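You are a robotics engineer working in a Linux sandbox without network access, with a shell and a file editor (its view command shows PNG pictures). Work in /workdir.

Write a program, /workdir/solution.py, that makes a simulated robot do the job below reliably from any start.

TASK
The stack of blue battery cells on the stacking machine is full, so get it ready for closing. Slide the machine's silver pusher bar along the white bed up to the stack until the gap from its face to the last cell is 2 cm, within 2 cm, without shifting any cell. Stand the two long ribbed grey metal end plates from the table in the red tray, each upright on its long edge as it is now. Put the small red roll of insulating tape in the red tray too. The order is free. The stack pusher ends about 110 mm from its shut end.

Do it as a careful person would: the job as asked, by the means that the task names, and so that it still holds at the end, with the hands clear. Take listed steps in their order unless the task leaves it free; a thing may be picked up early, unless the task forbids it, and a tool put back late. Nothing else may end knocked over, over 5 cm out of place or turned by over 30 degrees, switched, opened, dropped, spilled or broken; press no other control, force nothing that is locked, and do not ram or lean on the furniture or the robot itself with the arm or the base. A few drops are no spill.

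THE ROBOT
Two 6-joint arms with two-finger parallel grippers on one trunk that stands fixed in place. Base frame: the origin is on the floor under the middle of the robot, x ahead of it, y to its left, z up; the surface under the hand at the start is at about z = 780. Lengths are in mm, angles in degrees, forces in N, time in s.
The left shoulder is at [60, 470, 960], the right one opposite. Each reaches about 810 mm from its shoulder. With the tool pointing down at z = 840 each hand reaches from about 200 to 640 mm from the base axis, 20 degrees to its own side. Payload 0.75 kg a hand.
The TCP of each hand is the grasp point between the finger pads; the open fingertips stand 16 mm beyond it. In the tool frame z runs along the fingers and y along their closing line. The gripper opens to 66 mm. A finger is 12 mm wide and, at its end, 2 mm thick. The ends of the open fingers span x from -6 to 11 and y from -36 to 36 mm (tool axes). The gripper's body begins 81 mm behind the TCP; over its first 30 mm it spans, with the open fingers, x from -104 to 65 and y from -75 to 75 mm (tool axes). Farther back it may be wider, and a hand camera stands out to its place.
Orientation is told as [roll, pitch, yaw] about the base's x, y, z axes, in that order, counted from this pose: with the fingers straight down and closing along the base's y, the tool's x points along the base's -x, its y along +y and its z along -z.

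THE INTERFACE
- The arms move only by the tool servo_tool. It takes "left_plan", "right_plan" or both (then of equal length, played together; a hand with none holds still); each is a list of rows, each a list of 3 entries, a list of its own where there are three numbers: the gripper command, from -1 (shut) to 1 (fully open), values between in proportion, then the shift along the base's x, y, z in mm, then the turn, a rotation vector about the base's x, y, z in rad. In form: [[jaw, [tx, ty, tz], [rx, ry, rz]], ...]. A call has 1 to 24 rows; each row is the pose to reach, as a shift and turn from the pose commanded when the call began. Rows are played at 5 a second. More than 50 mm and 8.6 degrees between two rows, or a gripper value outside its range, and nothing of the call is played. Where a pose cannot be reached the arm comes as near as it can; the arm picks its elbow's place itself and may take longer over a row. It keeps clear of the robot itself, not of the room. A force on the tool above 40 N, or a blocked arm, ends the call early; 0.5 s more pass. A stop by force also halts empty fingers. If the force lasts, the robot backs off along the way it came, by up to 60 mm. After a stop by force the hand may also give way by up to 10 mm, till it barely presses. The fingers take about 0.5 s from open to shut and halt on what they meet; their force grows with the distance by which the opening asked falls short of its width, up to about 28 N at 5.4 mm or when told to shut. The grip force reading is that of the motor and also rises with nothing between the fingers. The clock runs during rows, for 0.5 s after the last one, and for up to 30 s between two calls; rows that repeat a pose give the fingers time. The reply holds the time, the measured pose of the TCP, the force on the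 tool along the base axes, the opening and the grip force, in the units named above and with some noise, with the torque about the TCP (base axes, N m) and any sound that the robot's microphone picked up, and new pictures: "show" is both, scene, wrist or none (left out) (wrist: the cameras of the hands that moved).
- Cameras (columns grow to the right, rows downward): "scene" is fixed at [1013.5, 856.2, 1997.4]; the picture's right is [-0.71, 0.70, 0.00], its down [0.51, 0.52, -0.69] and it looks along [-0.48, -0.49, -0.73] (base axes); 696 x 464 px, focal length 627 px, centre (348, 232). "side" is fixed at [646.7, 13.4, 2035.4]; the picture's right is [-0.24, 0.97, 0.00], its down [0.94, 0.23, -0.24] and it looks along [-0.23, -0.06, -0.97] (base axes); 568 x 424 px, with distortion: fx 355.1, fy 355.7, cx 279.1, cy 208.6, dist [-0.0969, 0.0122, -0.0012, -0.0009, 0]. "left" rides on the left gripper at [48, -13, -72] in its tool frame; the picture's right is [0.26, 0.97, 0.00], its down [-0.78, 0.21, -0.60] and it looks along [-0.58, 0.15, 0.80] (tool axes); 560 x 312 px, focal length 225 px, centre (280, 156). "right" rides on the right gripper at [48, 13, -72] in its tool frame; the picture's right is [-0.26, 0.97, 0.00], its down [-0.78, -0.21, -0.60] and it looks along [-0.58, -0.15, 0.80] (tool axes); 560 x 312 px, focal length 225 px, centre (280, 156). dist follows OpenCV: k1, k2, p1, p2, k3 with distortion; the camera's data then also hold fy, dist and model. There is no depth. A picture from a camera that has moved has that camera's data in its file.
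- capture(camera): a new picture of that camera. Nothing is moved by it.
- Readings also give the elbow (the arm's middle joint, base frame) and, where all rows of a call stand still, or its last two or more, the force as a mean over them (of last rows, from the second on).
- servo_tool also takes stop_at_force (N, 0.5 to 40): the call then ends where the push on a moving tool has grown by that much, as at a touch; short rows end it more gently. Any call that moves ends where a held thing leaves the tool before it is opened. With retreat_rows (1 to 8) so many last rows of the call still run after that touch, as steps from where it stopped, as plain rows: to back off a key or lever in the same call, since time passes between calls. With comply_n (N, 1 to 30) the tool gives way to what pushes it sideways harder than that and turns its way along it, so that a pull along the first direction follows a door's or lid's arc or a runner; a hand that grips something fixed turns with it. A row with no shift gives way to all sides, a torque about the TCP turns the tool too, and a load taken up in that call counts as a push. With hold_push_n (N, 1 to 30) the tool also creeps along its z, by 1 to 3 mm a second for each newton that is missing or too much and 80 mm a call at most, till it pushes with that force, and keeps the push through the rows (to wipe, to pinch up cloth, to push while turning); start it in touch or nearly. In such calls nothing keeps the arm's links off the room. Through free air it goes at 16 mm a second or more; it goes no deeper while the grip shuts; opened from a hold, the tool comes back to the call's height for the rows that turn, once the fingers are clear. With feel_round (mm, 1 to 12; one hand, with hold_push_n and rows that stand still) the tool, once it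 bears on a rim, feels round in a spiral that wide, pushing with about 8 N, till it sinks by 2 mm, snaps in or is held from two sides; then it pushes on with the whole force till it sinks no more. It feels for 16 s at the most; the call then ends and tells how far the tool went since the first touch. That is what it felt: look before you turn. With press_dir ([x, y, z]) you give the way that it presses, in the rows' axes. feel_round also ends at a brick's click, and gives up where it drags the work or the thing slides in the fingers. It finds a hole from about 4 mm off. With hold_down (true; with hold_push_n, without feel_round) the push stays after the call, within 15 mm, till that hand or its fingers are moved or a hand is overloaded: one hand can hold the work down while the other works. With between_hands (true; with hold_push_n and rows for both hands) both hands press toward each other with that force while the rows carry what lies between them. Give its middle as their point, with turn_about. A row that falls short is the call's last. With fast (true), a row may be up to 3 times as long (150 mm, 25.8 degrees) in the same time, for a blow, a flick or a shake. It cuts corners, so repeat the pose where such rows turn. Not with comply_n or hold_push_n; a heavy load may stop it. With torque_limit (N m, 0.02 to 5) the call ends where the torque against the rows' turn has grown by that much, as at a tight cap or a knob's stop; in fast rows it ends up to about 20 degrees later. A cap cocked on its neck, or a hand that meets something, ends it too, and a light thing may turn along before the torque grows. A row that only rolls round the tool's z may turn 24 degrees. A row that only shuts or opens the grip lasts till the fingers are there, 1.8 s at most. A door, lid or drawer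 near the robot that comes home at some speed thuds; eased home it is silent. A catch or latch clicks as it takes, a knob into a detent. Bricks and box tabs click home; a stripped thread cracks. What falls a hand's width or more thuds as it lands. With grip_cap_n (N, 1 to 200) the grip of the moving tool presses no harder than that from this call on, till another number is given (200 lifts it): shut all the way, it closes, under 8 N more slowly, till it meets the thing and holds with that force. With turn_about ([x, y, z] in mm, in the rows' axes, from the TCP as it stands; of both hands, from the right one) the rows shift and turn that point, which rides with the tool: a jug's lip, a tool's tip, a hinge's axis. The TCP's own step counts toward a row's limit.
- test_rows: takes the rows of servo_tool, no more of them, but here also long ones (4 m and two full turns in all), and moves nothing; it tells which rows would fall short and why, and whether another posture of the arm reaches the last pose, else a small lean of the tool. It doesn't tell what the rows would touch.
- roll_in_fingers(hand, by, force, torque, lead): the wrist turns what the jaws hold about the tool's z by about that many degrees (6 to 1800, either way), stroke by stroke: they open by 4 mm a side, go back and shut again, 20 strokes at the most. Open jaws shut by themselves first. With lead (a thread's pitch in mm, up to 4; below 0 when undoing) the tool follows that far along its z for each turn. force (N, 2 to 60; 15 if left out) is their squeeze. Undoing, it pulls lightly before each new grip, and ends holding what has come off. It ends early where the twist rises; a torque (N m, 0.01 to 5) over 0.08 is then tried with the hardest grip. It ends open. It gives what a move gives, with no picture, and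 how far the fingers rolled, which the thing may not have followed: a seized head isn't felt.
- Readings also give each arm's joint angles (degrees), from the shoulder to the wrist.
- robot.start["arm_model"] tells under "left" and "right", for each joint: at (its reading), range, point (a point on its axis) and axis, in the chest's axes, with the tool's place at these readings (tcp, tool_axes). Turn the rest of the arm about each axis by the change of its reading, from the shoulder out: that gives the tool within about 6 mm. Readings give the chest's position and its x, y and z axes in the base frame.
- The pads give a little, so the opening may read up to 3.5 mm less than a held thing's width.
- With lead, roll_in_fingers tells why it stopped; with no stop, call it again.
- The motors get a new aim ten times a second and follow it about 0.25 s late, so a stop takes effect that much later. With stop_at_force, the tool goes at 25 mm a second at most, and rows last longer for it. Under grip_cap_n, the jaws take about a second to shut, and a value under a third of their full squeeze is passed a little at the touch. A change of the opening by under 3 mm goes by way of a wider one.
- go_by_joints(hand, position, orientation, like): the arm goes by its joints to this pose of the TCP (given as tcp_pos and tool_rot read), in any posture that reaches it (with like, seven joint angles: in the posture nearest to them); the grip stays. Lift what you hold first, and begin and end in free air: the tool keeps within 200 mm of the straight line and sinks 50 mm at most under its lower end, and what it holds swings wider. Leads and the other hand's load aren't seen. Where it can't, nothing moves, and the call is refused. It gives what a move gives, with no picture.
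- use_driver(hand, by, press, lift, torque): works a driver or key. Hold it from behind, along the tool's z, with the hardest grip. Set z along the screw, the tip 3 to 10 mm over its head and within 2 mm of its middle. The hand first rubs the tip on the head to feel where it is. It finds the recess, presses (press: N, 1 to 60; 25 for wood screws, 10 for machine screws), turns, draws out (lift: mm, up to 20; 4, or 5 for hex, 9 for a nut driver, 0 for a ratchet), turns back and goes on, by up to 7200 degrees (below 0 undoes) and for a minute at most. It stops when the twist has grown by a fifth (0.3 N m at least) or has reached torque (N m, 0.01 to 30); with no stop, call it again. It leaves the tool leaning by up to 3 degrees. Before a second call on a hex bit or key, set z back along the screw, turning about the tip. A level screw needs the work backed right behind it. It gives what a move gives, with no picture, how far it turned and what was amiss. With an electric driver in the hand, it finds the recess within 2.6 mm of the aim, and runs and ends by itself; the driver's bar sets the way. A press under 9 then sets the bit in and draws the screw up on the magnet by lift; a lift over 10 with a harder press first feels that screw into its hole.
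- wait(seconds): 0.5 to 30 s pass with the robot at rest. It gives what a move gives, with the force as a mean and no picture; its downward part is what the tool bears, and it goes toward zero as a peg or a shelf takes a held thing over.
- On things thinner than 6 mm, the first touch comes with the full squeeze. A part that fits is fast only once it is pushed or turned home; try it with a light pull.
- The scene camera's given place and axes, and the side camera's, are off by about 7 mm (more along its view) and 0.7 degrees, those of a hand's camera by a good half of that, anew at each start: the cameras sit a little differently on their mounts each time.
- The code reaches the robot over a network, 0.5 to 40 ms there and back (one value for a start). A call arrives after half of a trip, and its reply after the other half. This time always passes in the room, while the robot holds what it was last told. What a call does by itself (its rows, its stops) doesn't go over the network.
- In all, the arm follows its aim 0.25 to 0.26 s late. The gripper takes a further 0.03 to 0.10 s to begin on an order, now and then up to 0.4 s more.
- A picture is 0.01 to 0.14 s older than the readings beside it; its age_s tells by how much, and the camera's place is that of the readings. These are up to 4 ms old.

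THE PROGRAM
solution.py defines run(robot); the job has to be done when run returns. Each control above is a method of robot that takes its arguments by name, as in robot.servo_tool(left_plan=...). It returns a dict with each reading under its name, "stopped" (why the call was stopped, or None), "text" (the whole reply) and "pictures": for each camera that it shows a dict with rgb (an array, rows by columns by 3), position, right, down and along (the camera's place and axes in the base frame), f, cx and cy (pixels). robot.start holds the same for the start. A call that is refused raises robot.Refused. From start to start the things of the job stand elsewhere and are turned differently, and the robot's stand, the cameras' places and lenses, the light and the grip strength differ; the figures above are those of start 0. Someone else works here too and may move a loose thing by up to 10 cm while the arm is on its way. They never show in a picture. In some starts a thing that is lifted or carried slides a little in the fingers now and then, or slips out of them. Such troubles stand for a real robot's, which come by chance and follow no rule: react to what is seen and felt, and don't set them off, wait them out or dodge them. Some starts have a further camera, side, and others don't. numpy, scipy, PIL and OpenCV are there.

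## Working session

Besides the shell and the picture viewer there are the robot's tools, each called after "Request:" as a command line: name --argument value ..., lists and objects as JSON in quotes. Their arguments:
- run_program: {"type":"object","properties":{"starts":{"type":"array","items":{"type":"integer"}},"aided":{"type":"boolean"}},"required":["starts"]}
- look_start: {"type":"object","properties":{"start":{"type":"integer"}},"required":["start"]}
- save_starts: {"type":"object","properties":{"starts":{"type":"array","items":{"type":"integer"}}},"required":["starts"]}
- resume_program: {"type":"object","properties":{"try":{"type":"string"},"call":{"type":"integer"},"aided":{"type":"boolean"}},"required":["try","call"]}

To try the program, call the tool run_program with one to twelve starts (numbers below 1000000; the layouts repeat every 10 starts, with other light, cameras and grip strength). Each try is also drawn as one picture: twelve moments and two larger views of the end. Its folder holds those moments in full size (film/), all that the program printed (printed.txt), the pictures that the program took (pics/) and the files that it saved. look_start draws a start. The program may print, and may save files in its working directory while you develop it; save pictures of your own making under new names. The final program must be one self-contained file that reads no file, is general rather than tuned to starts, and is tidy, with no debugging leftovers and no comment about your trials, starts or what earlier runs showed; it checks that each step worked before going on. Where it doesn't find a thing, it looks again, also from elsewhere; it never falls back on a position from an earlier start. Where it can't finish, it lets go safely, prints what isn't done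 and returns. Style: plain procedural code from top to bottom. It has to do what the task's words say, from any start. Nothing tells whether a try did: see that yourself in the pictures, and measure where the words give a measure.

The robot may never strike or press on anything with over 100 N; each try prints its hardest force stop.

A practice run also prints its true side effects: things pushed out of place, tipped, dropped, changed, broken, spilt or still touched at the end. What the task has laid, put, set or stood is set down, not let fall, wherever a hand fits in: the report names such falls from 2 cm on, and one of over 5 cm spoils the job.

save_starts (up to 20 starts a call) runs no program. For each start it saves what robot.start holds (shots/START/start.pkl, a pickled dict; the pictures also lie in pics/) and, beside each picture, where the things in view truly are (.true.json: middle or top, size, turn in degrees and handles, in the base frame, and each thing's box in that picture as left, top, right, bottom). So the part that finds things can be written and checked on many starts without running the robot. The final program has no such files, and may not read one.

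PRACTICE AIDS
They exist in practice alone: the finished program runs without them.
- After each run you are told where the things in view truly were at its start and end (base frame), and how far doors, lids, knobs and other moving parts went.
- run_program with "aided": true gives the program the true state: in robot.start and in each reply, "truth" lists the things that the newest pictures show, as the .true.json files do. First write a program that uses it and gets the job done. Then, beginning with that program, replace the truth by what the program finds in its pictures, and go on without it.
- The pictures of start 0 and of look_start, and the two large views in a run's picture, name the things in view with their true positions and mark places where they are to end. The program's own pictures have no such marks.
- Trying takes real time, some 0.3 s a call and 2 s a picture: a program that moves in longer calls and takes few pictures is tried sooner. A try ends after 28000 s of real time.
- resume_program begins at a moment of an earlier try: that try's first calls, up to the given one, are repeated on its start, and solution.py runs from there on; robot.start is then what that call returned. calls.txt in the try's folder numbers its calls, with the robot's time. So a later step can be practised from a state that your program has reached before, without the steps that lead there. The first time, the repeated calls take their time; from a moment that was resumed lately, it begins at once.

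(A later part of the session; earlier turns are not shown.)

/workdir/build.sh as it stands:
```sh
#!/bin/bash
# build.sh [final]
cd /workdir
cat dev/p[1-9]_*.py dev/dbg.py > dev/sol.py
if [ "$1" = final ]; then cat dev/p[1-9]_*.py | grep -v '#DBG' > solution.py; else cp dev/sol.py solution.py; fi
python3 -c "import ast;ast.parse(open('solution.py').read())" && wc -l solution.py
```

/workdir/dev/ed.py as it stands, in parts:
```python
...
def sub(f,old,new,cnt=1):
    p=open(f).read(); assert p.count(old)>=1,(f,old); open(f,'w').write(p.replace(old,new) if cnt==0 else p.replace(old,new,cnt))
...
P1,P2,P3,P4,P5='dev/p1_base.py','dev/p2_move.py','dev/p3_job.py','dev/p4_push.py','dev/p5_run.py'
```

```bash
cd /workdir; cat dev/p2_move.py
```

```text
# ---------------------------------------------------------------- moving

def new_arm(robot, hand):
    """What is known of an arm. `skew` turns the read tool to the true one; `mount` moves its camera."""
    side = 1 if hand == "left" else -1
    arm = {"robot": robot, "hand": hand, "side": side, "reply": robot.start, "opening": FULL_OPENING,
           "shoulder": robot.start["chest position"] + LEFT_SHOULDER * [1, side, 1],
           "skew": np.zeros(3), "mount": None, "scene_offset": None, "table": None, "load": None, "drops": []}
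    arm["aim"] = read_pose(arm)
    return arm


def reading(arm, name):
    return arm["reply"][f"{arm['hand']}_{name}"]


def read_pose(arm):
    return tool_at(reading(arm, "tcp_pos"), *reading(arm, "tool_rot"))


def shoulder_to_wrist(arm, pose):
    return apply(pose, [0, 0, -WRIST_TO_TCP]) - arm["shoulder"]


def wrist_axes(arm, pose):
    """Axes that follow the wrist, but not the turning of its last joint."""
    wrist = shoulder_to_wrist(arm, pose)
    x = np.cross([-wrist[1], wrist[0], 0], pose[:3, 2])
    x /= np.linalg.norm(x)
    return np.column_stack([x, np.cross(pose[:3, 2], x), pose[:3, 2]])


def true_pose(arm):
    pose = read_pose(arm)
    return about(pose[:3, 3], turn(*wrist_axes(arm, pose) @ arm["skew"])) @ pose


def as_read(arm, pose):
    return about(pose[:3, 3], turn(*-wrist_axes(arm, pose) @ arm["skew"])) @ pose


def bearing(arm, point):
    return heading(point - arm["shoulder"])


def tool_angles(arm, pose):
    """Roll, pitch and yaw, with the yaw counted the way that the last joint can turn."""
    roll, pitch, yaw = Rotation.from_matrix(pose[:3, :3] @ TOOL_DOWN).as_euler("xyz", degrees=True)
    ahead = bearing(arm, pose[:3, 3])
    return np.array([roll, pitch, ahead + wrap(yaw - ahead)])


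def reachable(arm, pose, spare=0):
    pose = as_read(arm, pose)
    wrist = shoulder_to_wrist(arm, pose)
    span, outward = np.linalg.norm(wrist), np.linalg.norm(wrist[:2])
    if outward < 150 or span > UPPER_ARM + FOREARM - 10 - spare:
        return False
    droop = np.arccos((FOREARM ** 2 + span ** 2 - UPPER_ARM ** 2) / (2 * FOREARM * span))
    rise = np.arctan2(wrist[2], outward) - droop
    forearm = np.append(np.cos(rise) * wrist[:2] / outward, np.sin(rise))
    bend = np.degrees(np.arccos(forearm @ pose[:3, 2]))
    return 15 < bend < 121 and abs(tool_angles(arm, pose)[2] - heading(wrist)) < 155


def unstretched(arm, pose, spare):
    """The pose, drawn toward the shoulder where the arm would have less than that to spare."""
    wrist = shoulder_to_wrist(arm, pose)
    return standing(*wrist * min(0, (UPPER_ARM + FOREARM - spare) / np.linalg.norm(wrist) - 1)) @ pose


def play(arm, aim, speed=1.0, **options):
    """Sends the hand straight to a pose as the motors read it. Tells whether nothing stopped it."""
    start, end = (np.append(pose[:3, 3], tool_angles(arm, pose)) for pose in (arm["aim"], aim))
    length = max(np.linalg.norm((end - start)[:3]) / 40, np.linalg.norm((end - start)[3:]) / 7)
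    line = np.linspace(start, end, max(1, int(np.ceil(length / speed))) + 1)[1:]
    jaw = 2 * arm["opening"] / FULL_OPENING - 1
    for part in np.array_split(line, (len(line) + 23) // 24):
        poses = [unstretched(arm, tool_at(row[:3], *row[3:]), 6) for row in part]
        rows = [[jaw, (pose - arm["aim"])[:3, 3].tolist(),
                 Rotation.from_matrix(pose[:3, :3] @ arm["aim"][:3, :3].T).as_rotvec().tolist()]
                for pose in poses]
        arm["reply"] = arm["robot"].servo_tool(**{arm["hand"] + "_plan": rows}, **options)
        if arm["reply"]["stopped"] or "out of reach" in arm["reply"]["text"]:
            arm["aim"] = read_pose(arm)
            return False
        arm["aim"] = poses[-1]
    return True


def send(arm, aim, speed):
    if not play(arm, aim, speed):
        raise Trouble(f"the {arm['hand']} arm was stopped: {arm['reply']['stopped'] or 'out of reach'}")


def move(arm, pose, speed=1.0):
    send(arm, as_read(arm, pose), speed)


def set_jaws(arm, opening, **options):
    """Moves the fingers alone. Gives the opening that they come to."""
    arm["opening"] = opening
    play(arm, arm["aim"], **options)
    return reading(arm, "opening")


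def travel(arm, pose):
    """Takes the empty hand to a pose by a way that passes over the things on the table."""
    safe_z = TABLE_Z + PLATE_HEIGHT + 70
    here = true_pose(arm)
    if here[2, 3] < safe_z - 15:
        # Near full stretch, the joints' friction would read as a push on the tool and stop the arm.
        move(arm, unstretched(arm, raised(here, safe_z - here[2, 3]), 24), 0.6)
    arm["opening"] = FULL_OPENING
    move(arm, raised(pose, max(0, safe_z - pose[2, 3])))
    if pose[2, 3] < safe_z:
        move(arm, pose)


def lead(arm):
    """How far the hand's aim is ahead of the hand."""
    return (arm["aim"] - read_pose(arm))[:3, 3]


def nudge(arm, pose):
    """One short step, which makes up for what the soft joints fell short by."""
    send(arm, standing(*np.clip(lead(arm), -12, [12, 12, 25])) @ as_read(arm, pose), 0.2)


def creep(arm, pose, stride=12):
    """Goes up or down to a pose in short steps. Gives how far above the pose it ended.

    On the way down it ends, and eases off, where the hand bears on something.
    """
    way, free_lead = (pose - read_pose(arm))[2, 3], lead(arm)
    for rest in (*np.linspace(way, 0, int(abs(way) / stride) + 2)[1:], 0, 0, 0):
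        bearing_on = way < 0 and reading(arm, "wrist_force")[2] > 18
        if bearing_on or abs((pose - read_pose(arm))[:3, 3]).max() < 1.2:
            break
        point = raised(pose, -rest)
        nudge(arm, point)
        if abs((point - read_pose(arm))[2, 3]) < 2:
            free_lead = lead(arm)
    short = (read_pose(arm) - pose)[2, 3]
    if way < 0 and short > 2:
        move(arm, frame(read_pose(arm)[:3, 3] + free_lead, pose[:3, :3]), 0.2)
    return short


def park(arm):
    travel(arm, tool_at(arm["shoulder"] + [230, -40 * arm["side"], 140], 0, 0, 0))


# ---------------------------------------------------------------- looking

def calibrate_mount(arm):
    """Finds how the hand camera sits on its mount from where the open fingers show."""
    view, tool = make_view(arm["reply"]["pictures"][arm["hand"]]), read_pose(arm)
    eye, steps = seen_from(tool, view["position"]), np.arange(-13.5, 14, 1.5)

    def remounted(values):
        return about(eye, turn(*values[3:])) @ standing(*values[:3])

    shift = sweep(view, finger_outline, tool, box(steps, steps, steps))[0]
    values, match, _ = fit(view, finger_outline, lambda values: tool @ remounted(values),
                           [*shift, 0, 0, 0], np.zeros(6), [5, 5, 5, 0.4, 0.4, 0.4], (4, 3, 2))
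    trace("mount", arm["hand"], values, match)  #DBG
    if match > 0.65:
        arm["mount"] = np.linalg.inv(remounted(values))


def hand_view(arm):
    """The newest picture of a hand camera, with its true place and without the fingers."""
    view, tool = make_view(arm["reply"]["pictures"][arm["hand"]]), true_pose(arm)
    view["pose"] = tool @ arm["mount"] @ np.linalg.inv(read_pose(arm)) @ view["pose"]
    finger = np.vstack([box((-3, 8), (-0.5, 3), [16]), box((-22, 18), (1, 26), [-38])])
    knuckle = box((-22, 19), (18, 75), (-24, -38))
    for part, side in itertools.product((finger, knuckle), (-1, 1)):
        blank_out(view, apply(tool, (part + [0, reading(arm, "opening") / 2, 0]) * [1, side, 1]))
    return view


def look(arm):
    play(arm, arm["aim"], show="wrist")
    if arm["mount"] is None:
        calibrate_mount(arm)
    if arm["mount"] is None:
        raise Trouble(f"the {arm['hand']} camera does not show the fingers clearly")
    return hand_view(arm)


def look_at(arm, point, distance, yaw):
    """A picture, from as steeply above as the arm can, with the point between the fingers, or None."""
    toward = np.array([-0.55, 0.15 * arm["side"], 0.82])
    for pitch in range(20, -41, -5):
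        pose = tool_at(point, 0, pitch, yaw) @ standing(*-distance * toward)
        if reachable(arm, pose, 15):
            travel(arm, pose)
            return look(arm)
    return None


def look_along(arm, thing, distance, share=1):
    """A picture of a long thing, with the hand turned by that share of the way to lie along it, or None."""
    ahead = bearing(arm, thing[:3, 3])
    return look_at(arm, thing[:3, 3], distance, ahead + share * wrap(heading(thing[:, 0]) - ahead, 180))


def refine(arm, view, outline, start, reaches):
    """Fits x, y, z and yaw of a level thing, and a rest of the hand's skew, to a hand picture."""
    pivot = true_pose(arm)[:3, 3]
    start = np.append(start[:4], [0, 0, 0])
    return fit(view, outline, lambda values: about(pivot, turn(*-values[4:])) @ standing(*values[:4]),
               start, start, (20, 20, 3, 10, 1, 1, 0.3), reaches)


def scene_view(robot):
    return make_view(robot.capture(camera="scene")["pictures"]["scene"])


def tray_has_moved(view, last, now):
    """Whether red shows where the tray did not stand before. What hides the tray can only take red away."""
    before = covered_by(view, apply(standing(*last), block(TRAY_HALF + 5, 0, TRAY_HEIGHT)))
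    after = covered_by(view, apply(standing(*now), block(TRAY_HALF, 0, TRAY_HEIGHT)))
    tray_has_moved.count = (view["channels"]["red"][after & ~before] > 0.15).sum()  #DBG
    return (view["channels"]["red"][after & ~before] > 0.15).sum() > 50


def watch_tray(robot, world):
    """The tray's x, y, z and yaw as the scene camera has them now."""
    view, last = scene_view(robot), world["scene_tray"]
    view["channels"]["red"] = np.minimum(view["channels"]["red"], 0.35)
    if last is None:
        found = search(view, tray_outline, [TABLE_MIDDLE_X, 0, TABLE_Z], (250, 600), np.arange(0, 180, 3), 5)[0]
    else:
        found = search(view, tray_outline, last[:3], 200, last[3] + np.arange(-90, 90, 3), 5)[0]
    spread = [20, 20, 15 if last is None else 0.1, 5]
    now = fit(view, tray_outline, lambda values: standing(*values), found[:4], found[:4], spread, (4, 2, 2))[0]
    if found[4] > 0.35 and (last is None or tray_has_moved(view, last, now)):
        world["scene_tray"] = now
        trace("scene tray", world["scene_tray"], found[4])  #DBG
    elif last is None:
        raise Trouble("the red tray is not in view")
    return world["scene_tray"]


def calibrate_on_tray(arm, seen):
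    """Takes the hand's skew and the scene camera's error from a hand picture of the tray, if it is clear."""
    view, pivot = hand_view(dict(arm, skew=np.zeros(3))), read_pose(arm)[:3, 3]
    middle, fits = [*seen[:2], TABLE_Z], []
    for skew in box((-5, -2.5, 0, 2.5, 5), (-5, -2.5, 0, 2.5, 5), [0]):
        skewed = dict(view, pose=about(pivot, turn(*skew)) @ view["pose"])
        found = search(skewed, rim_outline, middle, 70, seen[3] + np.arange(-9, 10, 3), 6)[0]
        values, match, shown = fit(
            view, rim_outline, lambda each: about(pivot, turn(*-each[4:])) @ standing(*each[:4]),
            [*found[:4], *skew], [*middle, seen[3], 0, 0, 0], [40, 40, 4, 0.7, 4, 4, 3], (12, 8, 5, 3, 2, 2))
        # Only a much clearer match may overrule what an earlier picture gave.
        disagrees = arm["scene_offset"] is not None and abs(values[:4] - seen - arm["scene_offset"]).max() > 15
        fits.append((values, match - 0.1 * disagrees, shown))
    values, match, shown = max(fits, key=lambda each: each[1])
    trace("calibrate", arm["hand"], values, match, shown, sum(each[1] > match - 0.03 for each in fits))  #DBG
    if match < 0.84 or shown < 0.6:
        return False
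    arm["skew"] = values[4:] @ wrist_axes(arm, read_pose(arm))
    arm["scene_offset"], arm["table"] = values[:4] - seen, values[2]
    return True


def survey_tray(arm, world):
    """Looks along the tray from above, or else from the arm's side. Gives its pose and the picture."""
    for share, distance in ((1, 240), (0, 240), (0.6, 270), (-0.3, 210), (1.3, 210)):
        seen = watch_tray(arm["robot"], world)
        if (look_along(arm, standing(*seen[:2], TABLE_Z + TRAY_HEIGHT, seen[3]), distance, share)
                and np.allclose(watch_tray(arm["robot"], world), seen) and calibrate_on_tray(arm, seen)):
            return tray_pose(arm, world), hand_view(arm)
    raise Trouble(f"the {arm['hand']} camera does not find the tray")


def tray_pose(arm, world):
    """The tray's pose now, turned so that its y points to the side that the left arm reaches best."""
    tray = standing(*watch_tray(arm["robot"], world) + arm["scene_offset"])
    if world["plate_side"] is None:
        world["plate_side"] = tray[:3, 1] * np.sign(seen_from(tray, LEFT_SHOULDER)[1])
    return tray if tray[:3, 1] @ world["plate_side"] > 0 else tray @ standing(0, 0, 0, 180)


def in_tray(tray, point):
    return (abs(seen_from(tray, point)[:2]) < TRAY_HALF).all()


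def lane_of(tray, thing):
    return seen_from(tray, thing[:3, 3])[1]


def find_tape(arm, view, tray, near, reach):
    """The pose of the tape lying on the table, in the tray or on its rim, or None."""
    for floor in (0, TRAY_HEIGHT):
        for found in search(view, tape_outline, [*near[:2], arm["table"] + floor], reach, [0], 2, 3):
            found[2] = arm["table"] + max(floor, TRAY_WALL * in_tray(tray, found[:3]))
            values, match, shown = refine(arm, view, tape_outline, found, (6, 3, 2))
            trace("tape", found, values, match, shown)  #DBG
            if found[4] > 0.75 * shown and match > 0.8 and shown > 0.5:
                return standing(*values[:3])
    return None


def find_plates(arm, view, near, reach, yaws, postures, known=(), needed=0.8):
    """The poses of the end plates, but for known ones, that a hand picture shows, the clearest first."""
    fits, cell = [], 1 if reach < 30 else 2
    for posture in postures:
        outline = functools.partial(plate_outline, posture=posture)
        for found in search(view, outline, [*near[:2], arm["table"]], reach, yaws, cell, 14):
            if found[4] > 0.2:
                values, match, shown = refine(arm, view, outline, found, (3, 2, 2))
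                if match > needed - 0.08: trace("plate?", found, values, match, shown, tilt_of(posture))  #DBG
                if match > needed and shown > 0.5:
                    fits.append((match * np.sqrt(shown), standing(*values[:4]) @ posture))
    plates = []
    for _, plate in sorted(fits, key=lambda each: -each[0]):
        if all((abs(seen_from(other, plate[:3, 3])[:2]) > [290, 22]).any() for other in (*known, *plates)):
            plates.append(plate)
    return plates


def either_way(pose, play):
    """The yaws at which a thing lies about along that pose."""
    return heading(pose[:, 0]) + np.add.outer((0, 180), range(-play, play + 1)).ravel()
```

```bash
cd /workdir; cat dev/p3_job.py
```

```text
# ---------------------------------------------------------------- holding things

def check_hold(arm):
    """Looks at what the hand holds and notes how it now sits in the fingers. Gives its pose."""
    load, view = arm["load"], look(arm)
    if abs(reading(arm, "opening") - load["width"]) > 6:
        raise Trouble(f"the {load['name']} is not between the fingers")
    tool = true_pose(arm)

    def slid(values):
        return frame(values[:3], turn(*values[3:])) @ load["pose"]

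    fits = []
    for x, z, swing in sorted(box((0, -7, 7), (0, 6, 12), (0, -6, 6, -12, 12)), key=np.linalg.norm):
        fits.append(fit(view, load["outline"], lambda values: tool @ slid(values), [x, 0, z, 0, swing, 0],
                        np.zeros(6), [8, 2, 8, 1.5, 8, 1.5], (10, 6, 3, 2)))
        if fits[-1][1] > 0.75:
            break
    values, match, _ = max(fits, key=lambda each: each[1])
    trace("hold", values, match, len(fits))  #DBG
    if match > 0.45:
        load["pose"] = slid(values)
    trace("held at", apply(tool @ load["pose"], [0, 0, load["body"][:, 2].mean()]), heading((tool @ load["pose"])[:, 0]), tilt_of(tool @ load["pose"]))  #DBG
    return tool @ load["pose"]


def lowest_point(arm, tool):
    return apply(tool @ arm["load"]["pose"], arm["load"]["body"])[:, 2].min()


def with_load_at(arm, tool, z):
    """The tool pose, raised or lowered so that the lowest point of the load is at that height."""
    return raised(tool, z - lowest_point(arm, tool))


def pick_up(arm, thing, grip, load):
    """Lowers the fingers round a thing, shuts them and lifts it a little."""
    if creep(arm, grip) > 6:
        raise Trouble(f"the fingers met something on the way down to the {load['name']}")
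    arm["load"] = dict(load, pose=np.linalg.inv(true_pose(arm)) @ thing, home=grip)
    set_jaws(arm, 0, grip_cap_n=200)
    check_hold(arm)
    creep(arm, raised(grip, 15))
    check_hold(arm)


def let_go(arm, opening):
    set_jaws(arm, opening)
    arm["load"] = None
    creep(arm, raised(true_pose(arm), 45), 15)


def put_back(arm):
    """After a failed step: sets what is still held down where it was taken from, or notes where it fell."""
    load = arm["load"]
    if reading(arm, "opening") > 2:
        if apart(load["home"], true_pose(arm)) > 20:
            for pose in (true_pose(arm), load["home"]):
                move(arm, with_load_at(arm, pose, arm["table"] + PLATE_HEIGHT + 26), 0.4)
        creep(arm, with_load_at(arm, load["home"], arm["table"] - 2), 10)
        let_go(arm, min(FULL_OPENING, reading(arm, "opening") + 12))
    else:
        lost = true_pose(arm) @ load["pose"]
        arm["drops"].insert(0, standing(*lost[:2, 3], arm["table"], heading(lost[:, 0])))
        arm["load"] = None


# ---------------------------------------------------------------- the tape

def seek_tape(arm, tray):
    """Looks for the tape where the scene camera suggests, then all over the table."""
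    view, spots = scene_view(arm["robot"]), []
    for outline in (whole_tape_outline, tape_outline):
        found = search(view, outline, [TABLE_MIDDLE_X, 0, TABLE_Z], (250, 600), [0], 2)[0]
        trace("scene tape", found)  #DBG
        if found[4] > 0.6:
            spots.append(found[:3])
    for spot in (*spots, *box((330, 480), (-150, -320, -490), [TABLE_Z])):
        view = look_at(arm, spot, 210, bearing(arm, spot))
        tape = view and find_tape(arm, view, tray, spot, 220)
        if tape is not None:
            return tape
    raise Trouble("the tape is not found")


def finger_room(tool, opening, tray):
    """How near the outer sides of the fingers come to the tray's walls."""
    back = np.linspace(0, 80, 17)
    points = apply(tool, np.vstack([
        np.column_stack([2 + edge * (5 + 0.3 * back), side * (opening / 2 + 2 + 0.45 * back), 15 - back])
        for edge in (-1, 1) for side in (-1, 1)]))
    local = seen_from(tray, points)
    beside = abs((abs(local[:, :2]) - TRAY_HALF).max(1) + TRAY_WALL / 2) - TRAY_WALL / 2
    return np.maximum(beside, local[:, 2] - TRAY_HEIGHT).min()


def tape_grip(arm, tape, side, lean, tray):
    """The best way to pinch the roll's wall with the finger of that side in the hole, and its merit."""
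    best, ahead = (-np.inf, None), bearing(arm, tape[:3, 3])
    for swing in range(-90, 91, 15):
        grip = tool_at(tape[:3, 3] + [0, 0, 21], 0, -lean, ahead + swing) @ standing(-2, -23.5 * side, 0)
        if reachable(arm, grip, 10) and reachable(arm, raised(grip, 75), 10):
            merit = min(finger_room(grip, 34, tray), 20) - abs(swing) / 30 - lean / 5
            best = max(best, (merit, grip), key=lambda each: each[0])
    return best


def tape_place(arm, side, lean, tray):
    """The best tool pose to set the tape down by the tray's far wall, and its merit."""
    spots = [tray @ standing(along, TAPE_LANE, TRAY_WALL) for along in (-100, -50, 0, 50, 100)]
    spots.sort(key=lambda spot: np.linalg.norm(spot[:3, 3] - arm["shoulder"]))
    return max((tape_grip(arm, spot, side, lean, tray) for spot in spots), key=lambda each: each[0])


def stow_tape(arm, world):
    """One try at putting the tape in the tray. Tells whether it was there already."""
    tray, view = survey_tray(arm, world)
    tape = find_tape(arm, view, tray, tray[:3, 3], 170)
    if tape is None or not in_tray(tray, tape[:3, 3]):
        tape = seek_tape(arm, tray)
    if world["tape_set_down"] and in_tray(tray, tape[:3, 3]) and lane_of(tray, tape) < TAPE_LANE + 14:
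        return True
    ways = {(side, lean): tape_grip(arm, tape, side, lean, tray)[0] + tape_place(arm, side, lean, tray)[0]
            for side in (1, -1) for lean in (0, 10, 20, 30)}
    side, lean = max(ways, key=ways.get)
    trace("tape way", side, lean, ways[side, lean])  #DBG
    if ways[side, lean] == -np.inf:
        raise Trouble("the tape or the tray is out of reach")
    grip = tape_grip(arm, tape, side, lean, tray)[1]
    move(arm, raised(grip, 90))
    arm["opening"] = 34
    move(arm, raised(grip, 55), 0.4)
    close_up = find_tape(arm, look(arm), tray, tape[:3, 3], 24)
    if close_up is None:
        raise Trouble("the tape has moved")
    grip = standing(*(close_up - tape)[:3, 3]) @ grip
    world["tape_set_down"] = False
    pick_up(arm, close_up, grip, {"name": "tape", "outline": tape_outline, "body": TAPE_BODY, "width": 14})

    carry_z = arm["table"] + TRAY_HEIGHT + 18
    creep(arm, with_load_at(arm, grip, carry_z), 30)
    for _ in range(3):
        place = tape_place(arm, side, lean, tray)[1]
        if place is None:
            raise Trouble("the tray is out of reach")
        move(arm, with_load_at(arm, place, carry_z + 6), 0.5)
        before, tray = tray, tray_pose(arm, world)
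        if np.allclose(before, tray):
            break
    check_hold(arm)
    creep(arm, with_load_at(arm, place, tray[2, 3] + TRAY_WALL + 15), 20)
    check_hold(arm)
    if creep(arm, with_load_at(arm, place, tray[2, 3] + TRAY_WALL - 1), 8) > 12:
        raise Trouble("the tape does not come down to the tray's floor")
    world["tape_set_down"] = True
    let_go(arm, 30)
    return False


# ---------------------------------------------------------------- an end plate that has toppled

def seek_toppled(arm):
    """The middle of a plate that lies on its side near where one fell, with y toward its top."""
    for share, fell in itertools.product((1, 0), arm["drops"]):
        lying, score = fell, 0
        for _ in range(2):
            view, middle = look_along(arm, lying, 240, share), [TABLE_MIDDLE_X, *lying[1:3, 3]]
            if view:
                *values, score = search(view, flank_outline, middle, 120, range(0, 180, 2), 2)[0]
                lying = standing(*values)
                trace("flank", np.array(values), score)  #DBG
        if score > 0.58:
            return lying @ standing(0, 0, 0, 180 * (seen_from(lying, fell[:3, 3])[1] > 0))
    raise Trouble("an end plate is not found")


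def pinch(lying, end, slope, opening, lean=45):
    """The tool pose with a finger in a toppled plate's middle pocket, once it is raised to that slope."""
    foot = lying @ frame([0, -PLATE_HEIGHT / 2, 0], turn(slope, 0, 0))
    lip = apply(foot, [0, PLATE_HEIGHT, 2 * PLATE_HALF[1] - PLATE_WALL])
    return frame(lip, lying[:3, :3] @ turn(-lean, 0, 0)) @ tool_at([0, -opening / 2, 0], 0, 0, end)


def plan_pinch(arm, toppled, tray):
    """The hand's turn for the pinch, and how far the plate must first give way to the leaning hand."""
    under_hand = box(range(-104, 105, 26), range(40, 206, 33), [0])
    for shove, end in itertools.product(range(0, 91, 15), (0, 180)):
        lying = toppled @ standing(0, -shove, 0)
        first, last = pinch(lying @ standing(0, 26, 0), end, 0, 40), pinch(lying, end, 45, 0)
        clear = all(point[0] < MACHINE_FRONT_X - 15 and not in_tray(tray, point)
                    for point in apply(lying, under_hand))
        if clear and all(reachable(arm, pose) for pose in (first, raised(first, 100), last)):
            return end, shove
    raise Trouble("a toppled end plate lies where the hand has no room to raise it")


def raise_plate(arm, tray):
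    """Stands a toppled plate up on the table, or first shoves it to where the hand has room for that."""
    lying = seek_toppled(arm)
    end, shove = plan_pinch(arm, lying, tray)
    trace("pinch", lying[:3, 3], heading(lying[:, 1]), end, shove)  #DBG
    opening, lean, depth = (0, 0, shove + 5) if shove else (40, 45, 8)
    way_in = [pinch(lying @ standing(0, way, 0), end, 0, opening, lean) for way in np.linspace(26, -depth, 8)]
    travel(arm, raised(way_in[0], 100))
    arm["opening"] = opening
    if creep(arm, way_in[0], 15) > 6:
        raise Trouble("the fingers met something beside the toppled end plate")
    lying = lying @ standing(0, -depth, 0)
    foot = lying @ standing(0, -PLATE_HEIGHT / 2, 0)
    arm["drops"].insert(0, foot)
    for pose in way_in + way_in[-1:] * 2:
        nudge(arm, pose)
    if shove:
        return
    for slope in range(5, 36, 6):
        nudge(arm, pinch(lying, end, slope, opening) @ standing(0, 0, slope / 5))
    if abs(set_jaws(arm, 0) - PLATE_WALL) > 2:
        raise Trouble("the wall of the toppled end plate is not between the fingers")
    plate = foot @ frame([0, 0, 0], turn(-45, 0, 0)) @ standing(0, -PLATE_HALF[1], 0)
    arm["load"] = {"body": PLATE_BODY, "pose": np.linalg.inv(pinch(lying, end, 45, PLATE_WALL)) @ plate,
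                   "home": pinch(lying, end, 45, 0, 0)}
    for lean in range(40, -1, -8):
        nudge(arm, with_load_at(arm, pinch(lying, end, 45, 0, lean), arm["table"] + 8))
    put_back(arm)


# ---------------------------------------------------------------- the end plates

def seek_plates(arm, stowed):
    """Looks for standing plates that are not stowed: where one fell, then from place to place over the table."""
    plates = []
    for fell in arm["drops"]:
        view = look_along(arm, raised(fell, PLATE_HEIGHT), 250)
        if view:
            plates += find_plates(arm, view, fell[:3, 3], 110, either_way(fell, 20), [ON_TABLE, *PERCHED],
                                  stowed + plates)
    for x, y, yaw in ((340, 410, -90), (400, 420, 0), (440, 400, -70), (380, 560, 0), (400, 260, -30)):
        view = len(stowed + plates) < 2 and look_at(arm, np.array([x, y, TABLE_Z + PLATE_HEIGHT]), 250, yaw)
        if view:
            plates += find_plates(arm, view, [x, y], 190, range(0, 360, 2), [ON_TABLE], stowed + plates)
    return plates


def free_lane(taken):
    """Where across the tray the next plate has room, with the fingers beside it."""
    lanes = np.arange(-68, 69)
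    room = np.minimum(abs(lanes[:, None] - taken).min(1), LANE_WIDTH)
    if room.max() < LANE_WIDTH - 10:
        raise Trouble("there is no room for an end plate in the tray")
    return lanes[(100 * room - abs(lanes - FIRST_PLATE_LANE)).argmax()]


def tipped(slot, angle):
    """The slot with the plate's top leaning toward the arm, which lets the arm reach farther."""
    return about(slot[:3, 3], turn(-angle, 0, 0)) @ slot


def plan_plate(arm, plate, tray, lane):
    """A grip across the plate's middle and a slot in that lane that the arm reaches with little turning."""
    ways = []
    for end, flip, lean, tip in itertools.product((0, 180), (0, 180), range(-30, 31, 10), (0, 4, 8)):
        grip = tool_at([0, 0, PLATE_HEIGHT - 24], 0, lean, end) @ standing(-2, 0, -8)
        slot = standing(0, lane, TRAY_WALL, flip)
        poses = plate @ grip, tray @ tipped(slot, tip) @ grip
        if all(reachable(arm, raised(pose, up), 12) for pose in poses for up in (0, 100)):
            first, last = (tool_angles(arm, pose)[2] - EASIEST_YAW for pose in poses)
            ways.append((abs(last - first) + (abs(first) + abs(last)) / 2 + 4 * (abs(lean) + tip), grip, slot))
    if not ways:
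        raise Trouble("an end plate or the tray is out of reach")
    return min(ways, key=lambda way: way[0])[1:]


def lift_plate(arm, plate, tray, both_found):
    """Lifts the held plate over the table's middle. Near the table's edge it stays low, where the way is free."""
    tool, to_middle = arm["load"]["home"], standing(CARRY_X - plate[0, 3], 0, 0)
    way = np.vstack([apply(pose, block(PLATE_HALF + 12, 0, 0)) for pose in (plate, to_middle @ plate)])
    if both_found and plate[0, 3] < CARRY_X and not any(in_tray(tray, point) for point in way):
        creep(arm, with_load_at(arm, tool, arm["table"] + 28), 25)
        tool, to_middle = to_middle @ tool, np.eye(4)
        move(arm, with_load_at(arm, tool, arm["table"] + 36), 0.3)
    creep(arm, with_load_at(arm, tool, arm["table"] + PLATE_HEIGHT + 18), 25)
    move(arm, with_load_at(arm, to_middle @ tool, arm["table"] + PLATE_HEIGHT + 26), 0.5)
    check_hold(arm)


def over_slot(arm, tray, slot, height):
    """The tool pose that holds the plate over its slot, with its foot that high above the table."""
    for tip in range(0, 13, 2):
        tool = tray @ tipped(slot, tip) @ np.linalg.inv(arm["load"]["pose"])
        tool = with_load_at(arm, tool, tray[2, 3] + height)
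        if reachable(arm, tool, 10):
            if tip: trace("tip", tip)  #DBG
            return tool
    raise Trouble("the tray is out of reach")


def lower_into_slot(arm, world, slot):
    """Stands the held plate in the tray. If an end catches on the rim, it lifts and tries further along."""
    for _ in range(5):
        tray = tray_pose(arm, world)
        move(arm, over_slot(arm, tray, slot, PLATE_HEIGHT + 26), 0.5)
        check_hold(arm)
        if not np.allclose(tray, tray_pose(arm, world)):
            continue
        for height in (TRAY_HEIGHT + 14, TRAY_HEIGHT - 18, TRAY_WALL - 2):
            creep(arm, over_slot(arm, tray, slot, height), 10)
            lean = -np.degrees(check_hold(arm)[:3, 2] @ tray[:3, 0])
            trace("lean", lean, lowest_point(arm, true_pose(arm)) - tray[2, 3] - height, seen_from(tray, (true_pose(arm) @ arm["load"]["pose"])[:3, 3]))  #DBG
            caught = abs(lean) > 3.5 and height < TRAY_HEIGHT
            if caught or lowest_point(arm, true_pose(arm)) > tray[2, 3] + height + 12:
                break
        else:
            return
        creep(arm, with_load_at(arm, true_pose(arm), tray[2, 3] + PLATE_HEIGHT + 10), 15)
        slot[0, 3] = np.clip(slot[0, 3] - 8 * np.sign(lean), -16, 16)
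    raise Trouble("the end plate does not come down to the tray's floor")


def stow_plate(arm, world):
    """One try at standing one more plate in the tray. Tells whether both had been set down there already."""
    tray, view = survey_tray(arm, world)
    tape = find_tape(arm, view, tray, tray[:3, 3], 170)
    stowed = []
    for lane in world["plate_lanes"]:
        stowed += find_plates(arm, view, apply(tray, [0, lane, 0]), 20, either_way(tray, 8), [ON_TRAY_FLOOR], stowed)
    trace("stowed", *[seen_from(tray, each[:3, 3]) for each in stowed])  #DBG
    if len(stowed) == 2:
        return True
    strays = find_plates(arm, view, tray[:3, 3], 100, either_way(tray, 30), [ON_TRAY_FLOOR], stowed)
    plates = strays or seek_plates(arm, stowed)
    if not plates:
        raise_plate(arm, tray)
        return False
    taken = [lane_of(tray, plate) for plate in stowed]
    lane = free_lane([*taken, TAPE_LANE if tape is None else lane_of(tray, tape)])
    plate = max(plates, key=lambda each: (tilt_of(each) > 5, each[0, 3]))
    grip, slot = plan_plate(arm, plate, tray, lane)
    travel(arm, raised(plate @ grip, 100))
    arm["opening"] = 40
    move(arm, raised(plate @ grip, 55), 0.4)
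    close_up = find_plates(arm, look(arm), plate[:3, 3], 16, heading(plate[:, 0]) + np.arange(-6, 7),
                           PERCHED if tilt_of(plate) > 5 else [ON_TRAY_FLOOR if strays else ON_TABLE], needed=0.72)
    if not close_up:
        raise Trouble("the end plate has moved")
    plate = close_up[0]
    # Where a plate fell and still stands is the last place to seek a toppled one.
    arm["drops"].sort(key=lambda fell: apart(fell, plate) < 35)
    pick_up(arm, plate, plate @ grip,
            {"name": "end plate", "outline": plate_outline, "body": PLATE_BODY, "width": 26})
    lift_plate(arm, plate, tray, len(stowed + plates) == 2)
    lower_into_slot(arm, world, slot)
    world["plate_lanes"] = [*taken, lane]
    let_go(arm, 42)
    return False
```

```bash
cd /workdir; cat dev/p4_push.py dev/p5_run.py dev/dbg.py; cat dev/brief.py dev/tr.sh dev/ed.py; ls; ls tries 2>/dev/null | tail
```

```text
# ---------------------------------------------------------------- the pusher

def find_gap(arm, view):
    """The stack's pose and its gap to the pusher, if both show in a hand picture, else None."""
    eye, pivot = view["pose"][:3, 3], true_pose(arm)[:3, 3]
    ahead = np.array([950, eye[1], arm["table"] + BED_HEIGHT])
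    shift, score = sweep(view, stack_outline, standing(*ahead),
                         box(range(-60, 61, 20), range(-240, 91, 3), range(-42, 43, 3)))
    start = np.append(ahead + shift, np.zeros(4))
    values, match, shown = fit(
        view, stack_outline, lambda each: about(pivot, turn(*-each[4:])) @ standing(*each[:4]),
        start, [*start[:2], ahead[2], 0, 0, 0, 0], [40, 40, 2, 0.5, 1.5, 1.5, 1.5], (4, 3, 2, 2))
    trace("stack", shift, score, values, match, shown)  #DBG
    if score < 0.45 or match < 0.72:
        return None
    stack = standing(*values[:4])
    as_seen = about(pivot, turn(*-values[4:])) @ stack
    shift, score = sweep(view, pusher_outline, as_seen, box([0], range(0, 300, 2), range(-12, 13, 2)))
    shift, match, shown = fit(view, pusher_outline, lambda each: as_seen @ standing(*each),
                              shift, shift, [3, 10, 5], (3, 2))
    trace("pusher", shift, score, match, shown)  #DBG
    return (stack, shift[1]) if score > 0.72 and match > 0.45 and shown > 0.95 else None


def measure_gap(arm, world):
    """Looks into the machine, from one place along it after another, till the gap shows."""
    for y in (*world["gap_at"], 180, 240, 120, 300, 60, 360):
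        poses = [tool_at([x, y, TABLE_Z + 315], 0, -20, -15) for x in range(540, 300, -20)]
        travel(arm, next((pose for pose in poses if reachable(arm, pose, 25)), poses[-1]))
        found = find_gap(arm, look(arm))
        if found is not None:
            return found
    raise Trouble("the gap between the pusher and the stack is not in view")


def swung(arm, pose, way):
    """The pose turned about the shoulder so far that it moves that way along y."""
    x, y, _ = pose[:3, 3] - arm["shoulder"]
    angle = np.arcsin((y + way) / np.hypot(x, y)) - np.arctan2(y, x)
    return about(arm["shoulder"], turn(0, 0, np.degrees(angle))) @ pose


def push(arm, way):
    """Pushes along y by swinging the arm, which keeps the friction of its other joints out of it.

    The finger has to slide along the fin for that. Where it sticks, the arm stretches instead.
    """
    goal, sense = read_pose(arm)[1, 3] + way, np.sign(way)
    for _ in range(30):
        rest, ahead = (goal - read_pose(arm)[1, 3]) * sense, lead(arm) * sense
        if rest < 2:
            return
        if ahead[1] < 50:
            send(arm, swung(arm, arm["aim"], sense * np.clip(rest / 2, 3, 12)), 0.2)
        elif ahead[0] > 0:
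            send(arm, standing(-5 * sense, 0, 0) @ arm["aim"], 0.2)
        else:
            break
    raise Trouble("the pusher does not slide")


def close_pusher(arm, world):
    """One stroke at sliding the pusher by its fin. Tells whether the gap was right already."""
    if arm["table"] is None:
        survey_tray(arm, world)
    stack, gap = measure_gap(arm, world)
    way = max(WANTED_GAP - gap, -LONGEST_STROKE)
    if abs(way) < 9:
        return True
    end = standing(*apply(stack, PUSHER_FIN + [0, gap + way, 0]))
    start = tool_at(swung(arm, end, -way)[:3, 3], 0, -45, heading(stack[:, 0]))
    move(arm, standing(-15, 0, 70) @ start)
    if creep(arm, start, 20) > 8:
        raise Trouble("the fingers met something on the way down to the pusher")
    try:
        thickness = set_jaws(arm, 0, grip_cap_n=10)
        if not 2 < thickness < 10:
            raise Trouble("the pusher's fin is not between the fingers")
        set_jaws(arm, thickness + 2 * FIN_PLAY, grip_cap_n=200)
        world["gap_at"] = [stack[1, 3] + 15 + (gap + way) / 2]
        push(arm, way + FIN_PLAY * np.sign(way))
    finally:
        play(arm, swung(arm, arm["aim"], -lead(arm)[1]), 0.2)
        set_jaws(arm, min(FULL_OPENING, reading(arm, "opening") + 4))
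        play(arm, standing(-15, 0, 80) @ arm["aim"], 0.3)
    return False


# ---------------------------------------------------------------- the job

def attempt(action, arm, *more):
    """Gives the action's result and None, or None and what went wrong."""
    try:
        return action(arm, *more), None
    except (Trouble, arm["robot"].Refused) as error:
        trace("TROUBLE", action.__name__, str(error))  #DBG
        return None, str(error)


def run(robot):
    left, right = new_arm(robot, "left"), new_arm(robot, "right")
    world = {"scene_tray": None, "plate_side": None, "tape_set_down": False, "plate_lanes": [], "gap_at": []}
    calibrate_mount(left)
    calibrate_mount(right)
    for name, step, arm, tries in (("putting the tape in the tray", stow_tape, right, 10),
                                   ("standing the end plates in the tray", stow_plate, left, 12),
                                   ("sliding the pusher up to the stack", close_pusher, left, 9)):
        for _ in range(tries):
            done, trouble = attempt(step, arm, world)
            if done:
                break
            for _ in range(3):
                if arm["load"] is not None:
                    attempt(put_back, arm)
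        else:
            print(f"Not done: {name} ({trouble or 'it could not be confirmed'}).")
        attempt(park, arm)


# ---- development wrapper
import pickle as _pk, traceback as _tb
np.set_printoptions(precision=1, suppress=True, linewidth=200)
_LOG, _TXT = [], []
def _f(a):
    if isinstance(a, (float, np.floating)): return '%.2f' % a
    if isinstance(a, np.ndarray): return '[' + ' '.join(('%.2f' if abs(x) < 1 else '%.1f') % x for x in a.ravel()) + ']'
    return str(a)
def trace(*a): _TXT.append('   # ' + ' '.join(map(_f, a)))
def dbg_fit(view, found, matches, shown): dbg_fit.last = (view, found, matches, shown)
class _Robot:
    def __init__(s, r): s.r = r; s.start = r.start; s.Refused = r.Refused; s.keep('start', {}, r.start)
    def keep(s, name, k, r):
        q = dict(r); q['pictures'] = {c: dict(p, rgb=cv2.imencode('.png', p['rgb'])[1]) for c, p in (r.get('pictures') or {}).items()}
        _LOG.append((name, k, q))
    def __getattr__(s, name):
        def call(**k):
            r = getattr(s.r, name)(**k); s.keep(name, k, r)
            h = 'left' if 'left_plan' in k else 'right' if 'right_plan' in k else None
            t = f'{len(_LOG)-1} '
            if h:
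                p = np.array(r[h + '_tcp_pos'])
                t += f"{h[0]} t{r['clock']:.0f} d{_f(np.array(k[h+'_plan'][-1][1]).round())} p{_f(p)} r{_f(np.array(r[h+'_tool_rot']))} F{np.round(r[h+'_wrist_force']).astype(int)} o{r[h+'_opening']}".replace('.00', '').replace('.0 ', ' ')
                if r.get('pictures'):
                    t += ' PIC'
                    tt = [u for u in r.get('truth', []) if u['name'] in ('ribbed end plate', 'insulating tape')]
                    if tt:
                        u = min(tt, key=lambda u: np.linalg.norm(p - u['centre'])); t += f" TRUE {u['name'][-5:]} {u['centre']} {u['yaw']} {u['tilt']}"
                    t += ''.join(f" PUSH {u['now']}" for u in r.get('truth', []) if u['name'] == 'stack pusher' and p[0] > 390 and p[2] > 950)
                t += ' '.join(' !' + l for l in r['text'].split('\n') if not l.startswith(('left_', 'right_', 'chest', 'clock', 'left joints', 'right joints', 'stops so far')))
            else: t += name + ' ' + str(k)
            _TXT.append(t)
            return r
        return call
_run = run
def run(robot):
    try: _run(_Robot(robot))
    except Exception: _TXT.append(_tb.format_exc()); print(_TXT[-1][-600:])
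    finally:
        _pk.dump(_LOG, open('log.pkl', 'wb')); open('trace.txt', 'w').write('\n'.join(_TXT) + '\n')
import sys,glob,re
for g in sys.argv[1:]:
  for run in sorted(glob.glob('/workdir/runs/'+g)):
    T=open(run+'/trace.txt').read().split('\n'); o=[]; n=0; last=None; gaps=[]; true=None
    for l in T:
        m=re.match(r'(\d+) ',l)
        if m: n=m.group(1)
        if 'TROUBLE' in l and 'staged' not in l:
            t=re.sub(r'the \w+ arm was stopped: stopped in row \d+ \(\w+ hand\): ','',l.split('TROUBLE')[1]).split(';')[0][:100]
            o.append('again' if t==last else f'\n   {n}:'+t); last=t
        elif 'passed its limit' in l: o.append(f'\n   {n}:FORCE')
        if '# pinch' in l or '# flank' in l: o.append(f'\n   {n}:'+l.strip(' #'))
        if 'PUSH' in l: true=l.split('PUSH')[1].split()[0]
        if '# pusher' in l and float(l.split()[-3])>0.72: gaps.append(f'{l.split()[3]}/{true}')
        if 'Error' in l: o.append(l)
    print(run.split('/')[-1],*gaps,*o)
#!/bin/bash
# compact trace of the newest run
r=${1:-$(ls -t /workdir/runs | head -1)}; echo $r
grep 'PIC\|TROUBLE\|flank\|pinch\|!stop\|Error' /workdir/runs/$r/trace.txt | sed 's/ l t[0-9]* d\[0 0 0\]//; s/PIC TRUE plate//; s/\.0\b//g; s/ PUSH.*//' | cut -c1-150 | head -${2:-70}
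import os; os.chdir('/workdir')
def sub(f,old,new,cnt=1):
    p=open(f).read(); assert p.count(old)>=1,(f,old); open(f,'w').write(p.replace(old,new) if cnt==0 else p.replace(old,new,cnt))
def between(f,a,b,new):
    p=open(f).read(); i=p.index(a); j=p.index(b,i) if b else len(p); open(f,'w').write(p[:i]+new+p[j:])
P1,P2,P3,P4,P5='dev/p1_base.py','dev/p2_move.py','dev/p3_job.py','dev/p4_push.py','dev/p5_run.py'
build.sh
common.py
dev
mont.py
pics
runs
shots
solution.py
start0
```

```bash
cd /workdir/dev; python3 - <<'E'
from ed import *
sub(P3,'arm["table"] + 28), 25)','arm["table"] + 32), 25)')
sub(P3,'arm["table"] + 36), 0.3)','arm["table"] + 40), 0.3)')
E
cd /workdir; ./build.sh
```

```text
1167 solution.py
```

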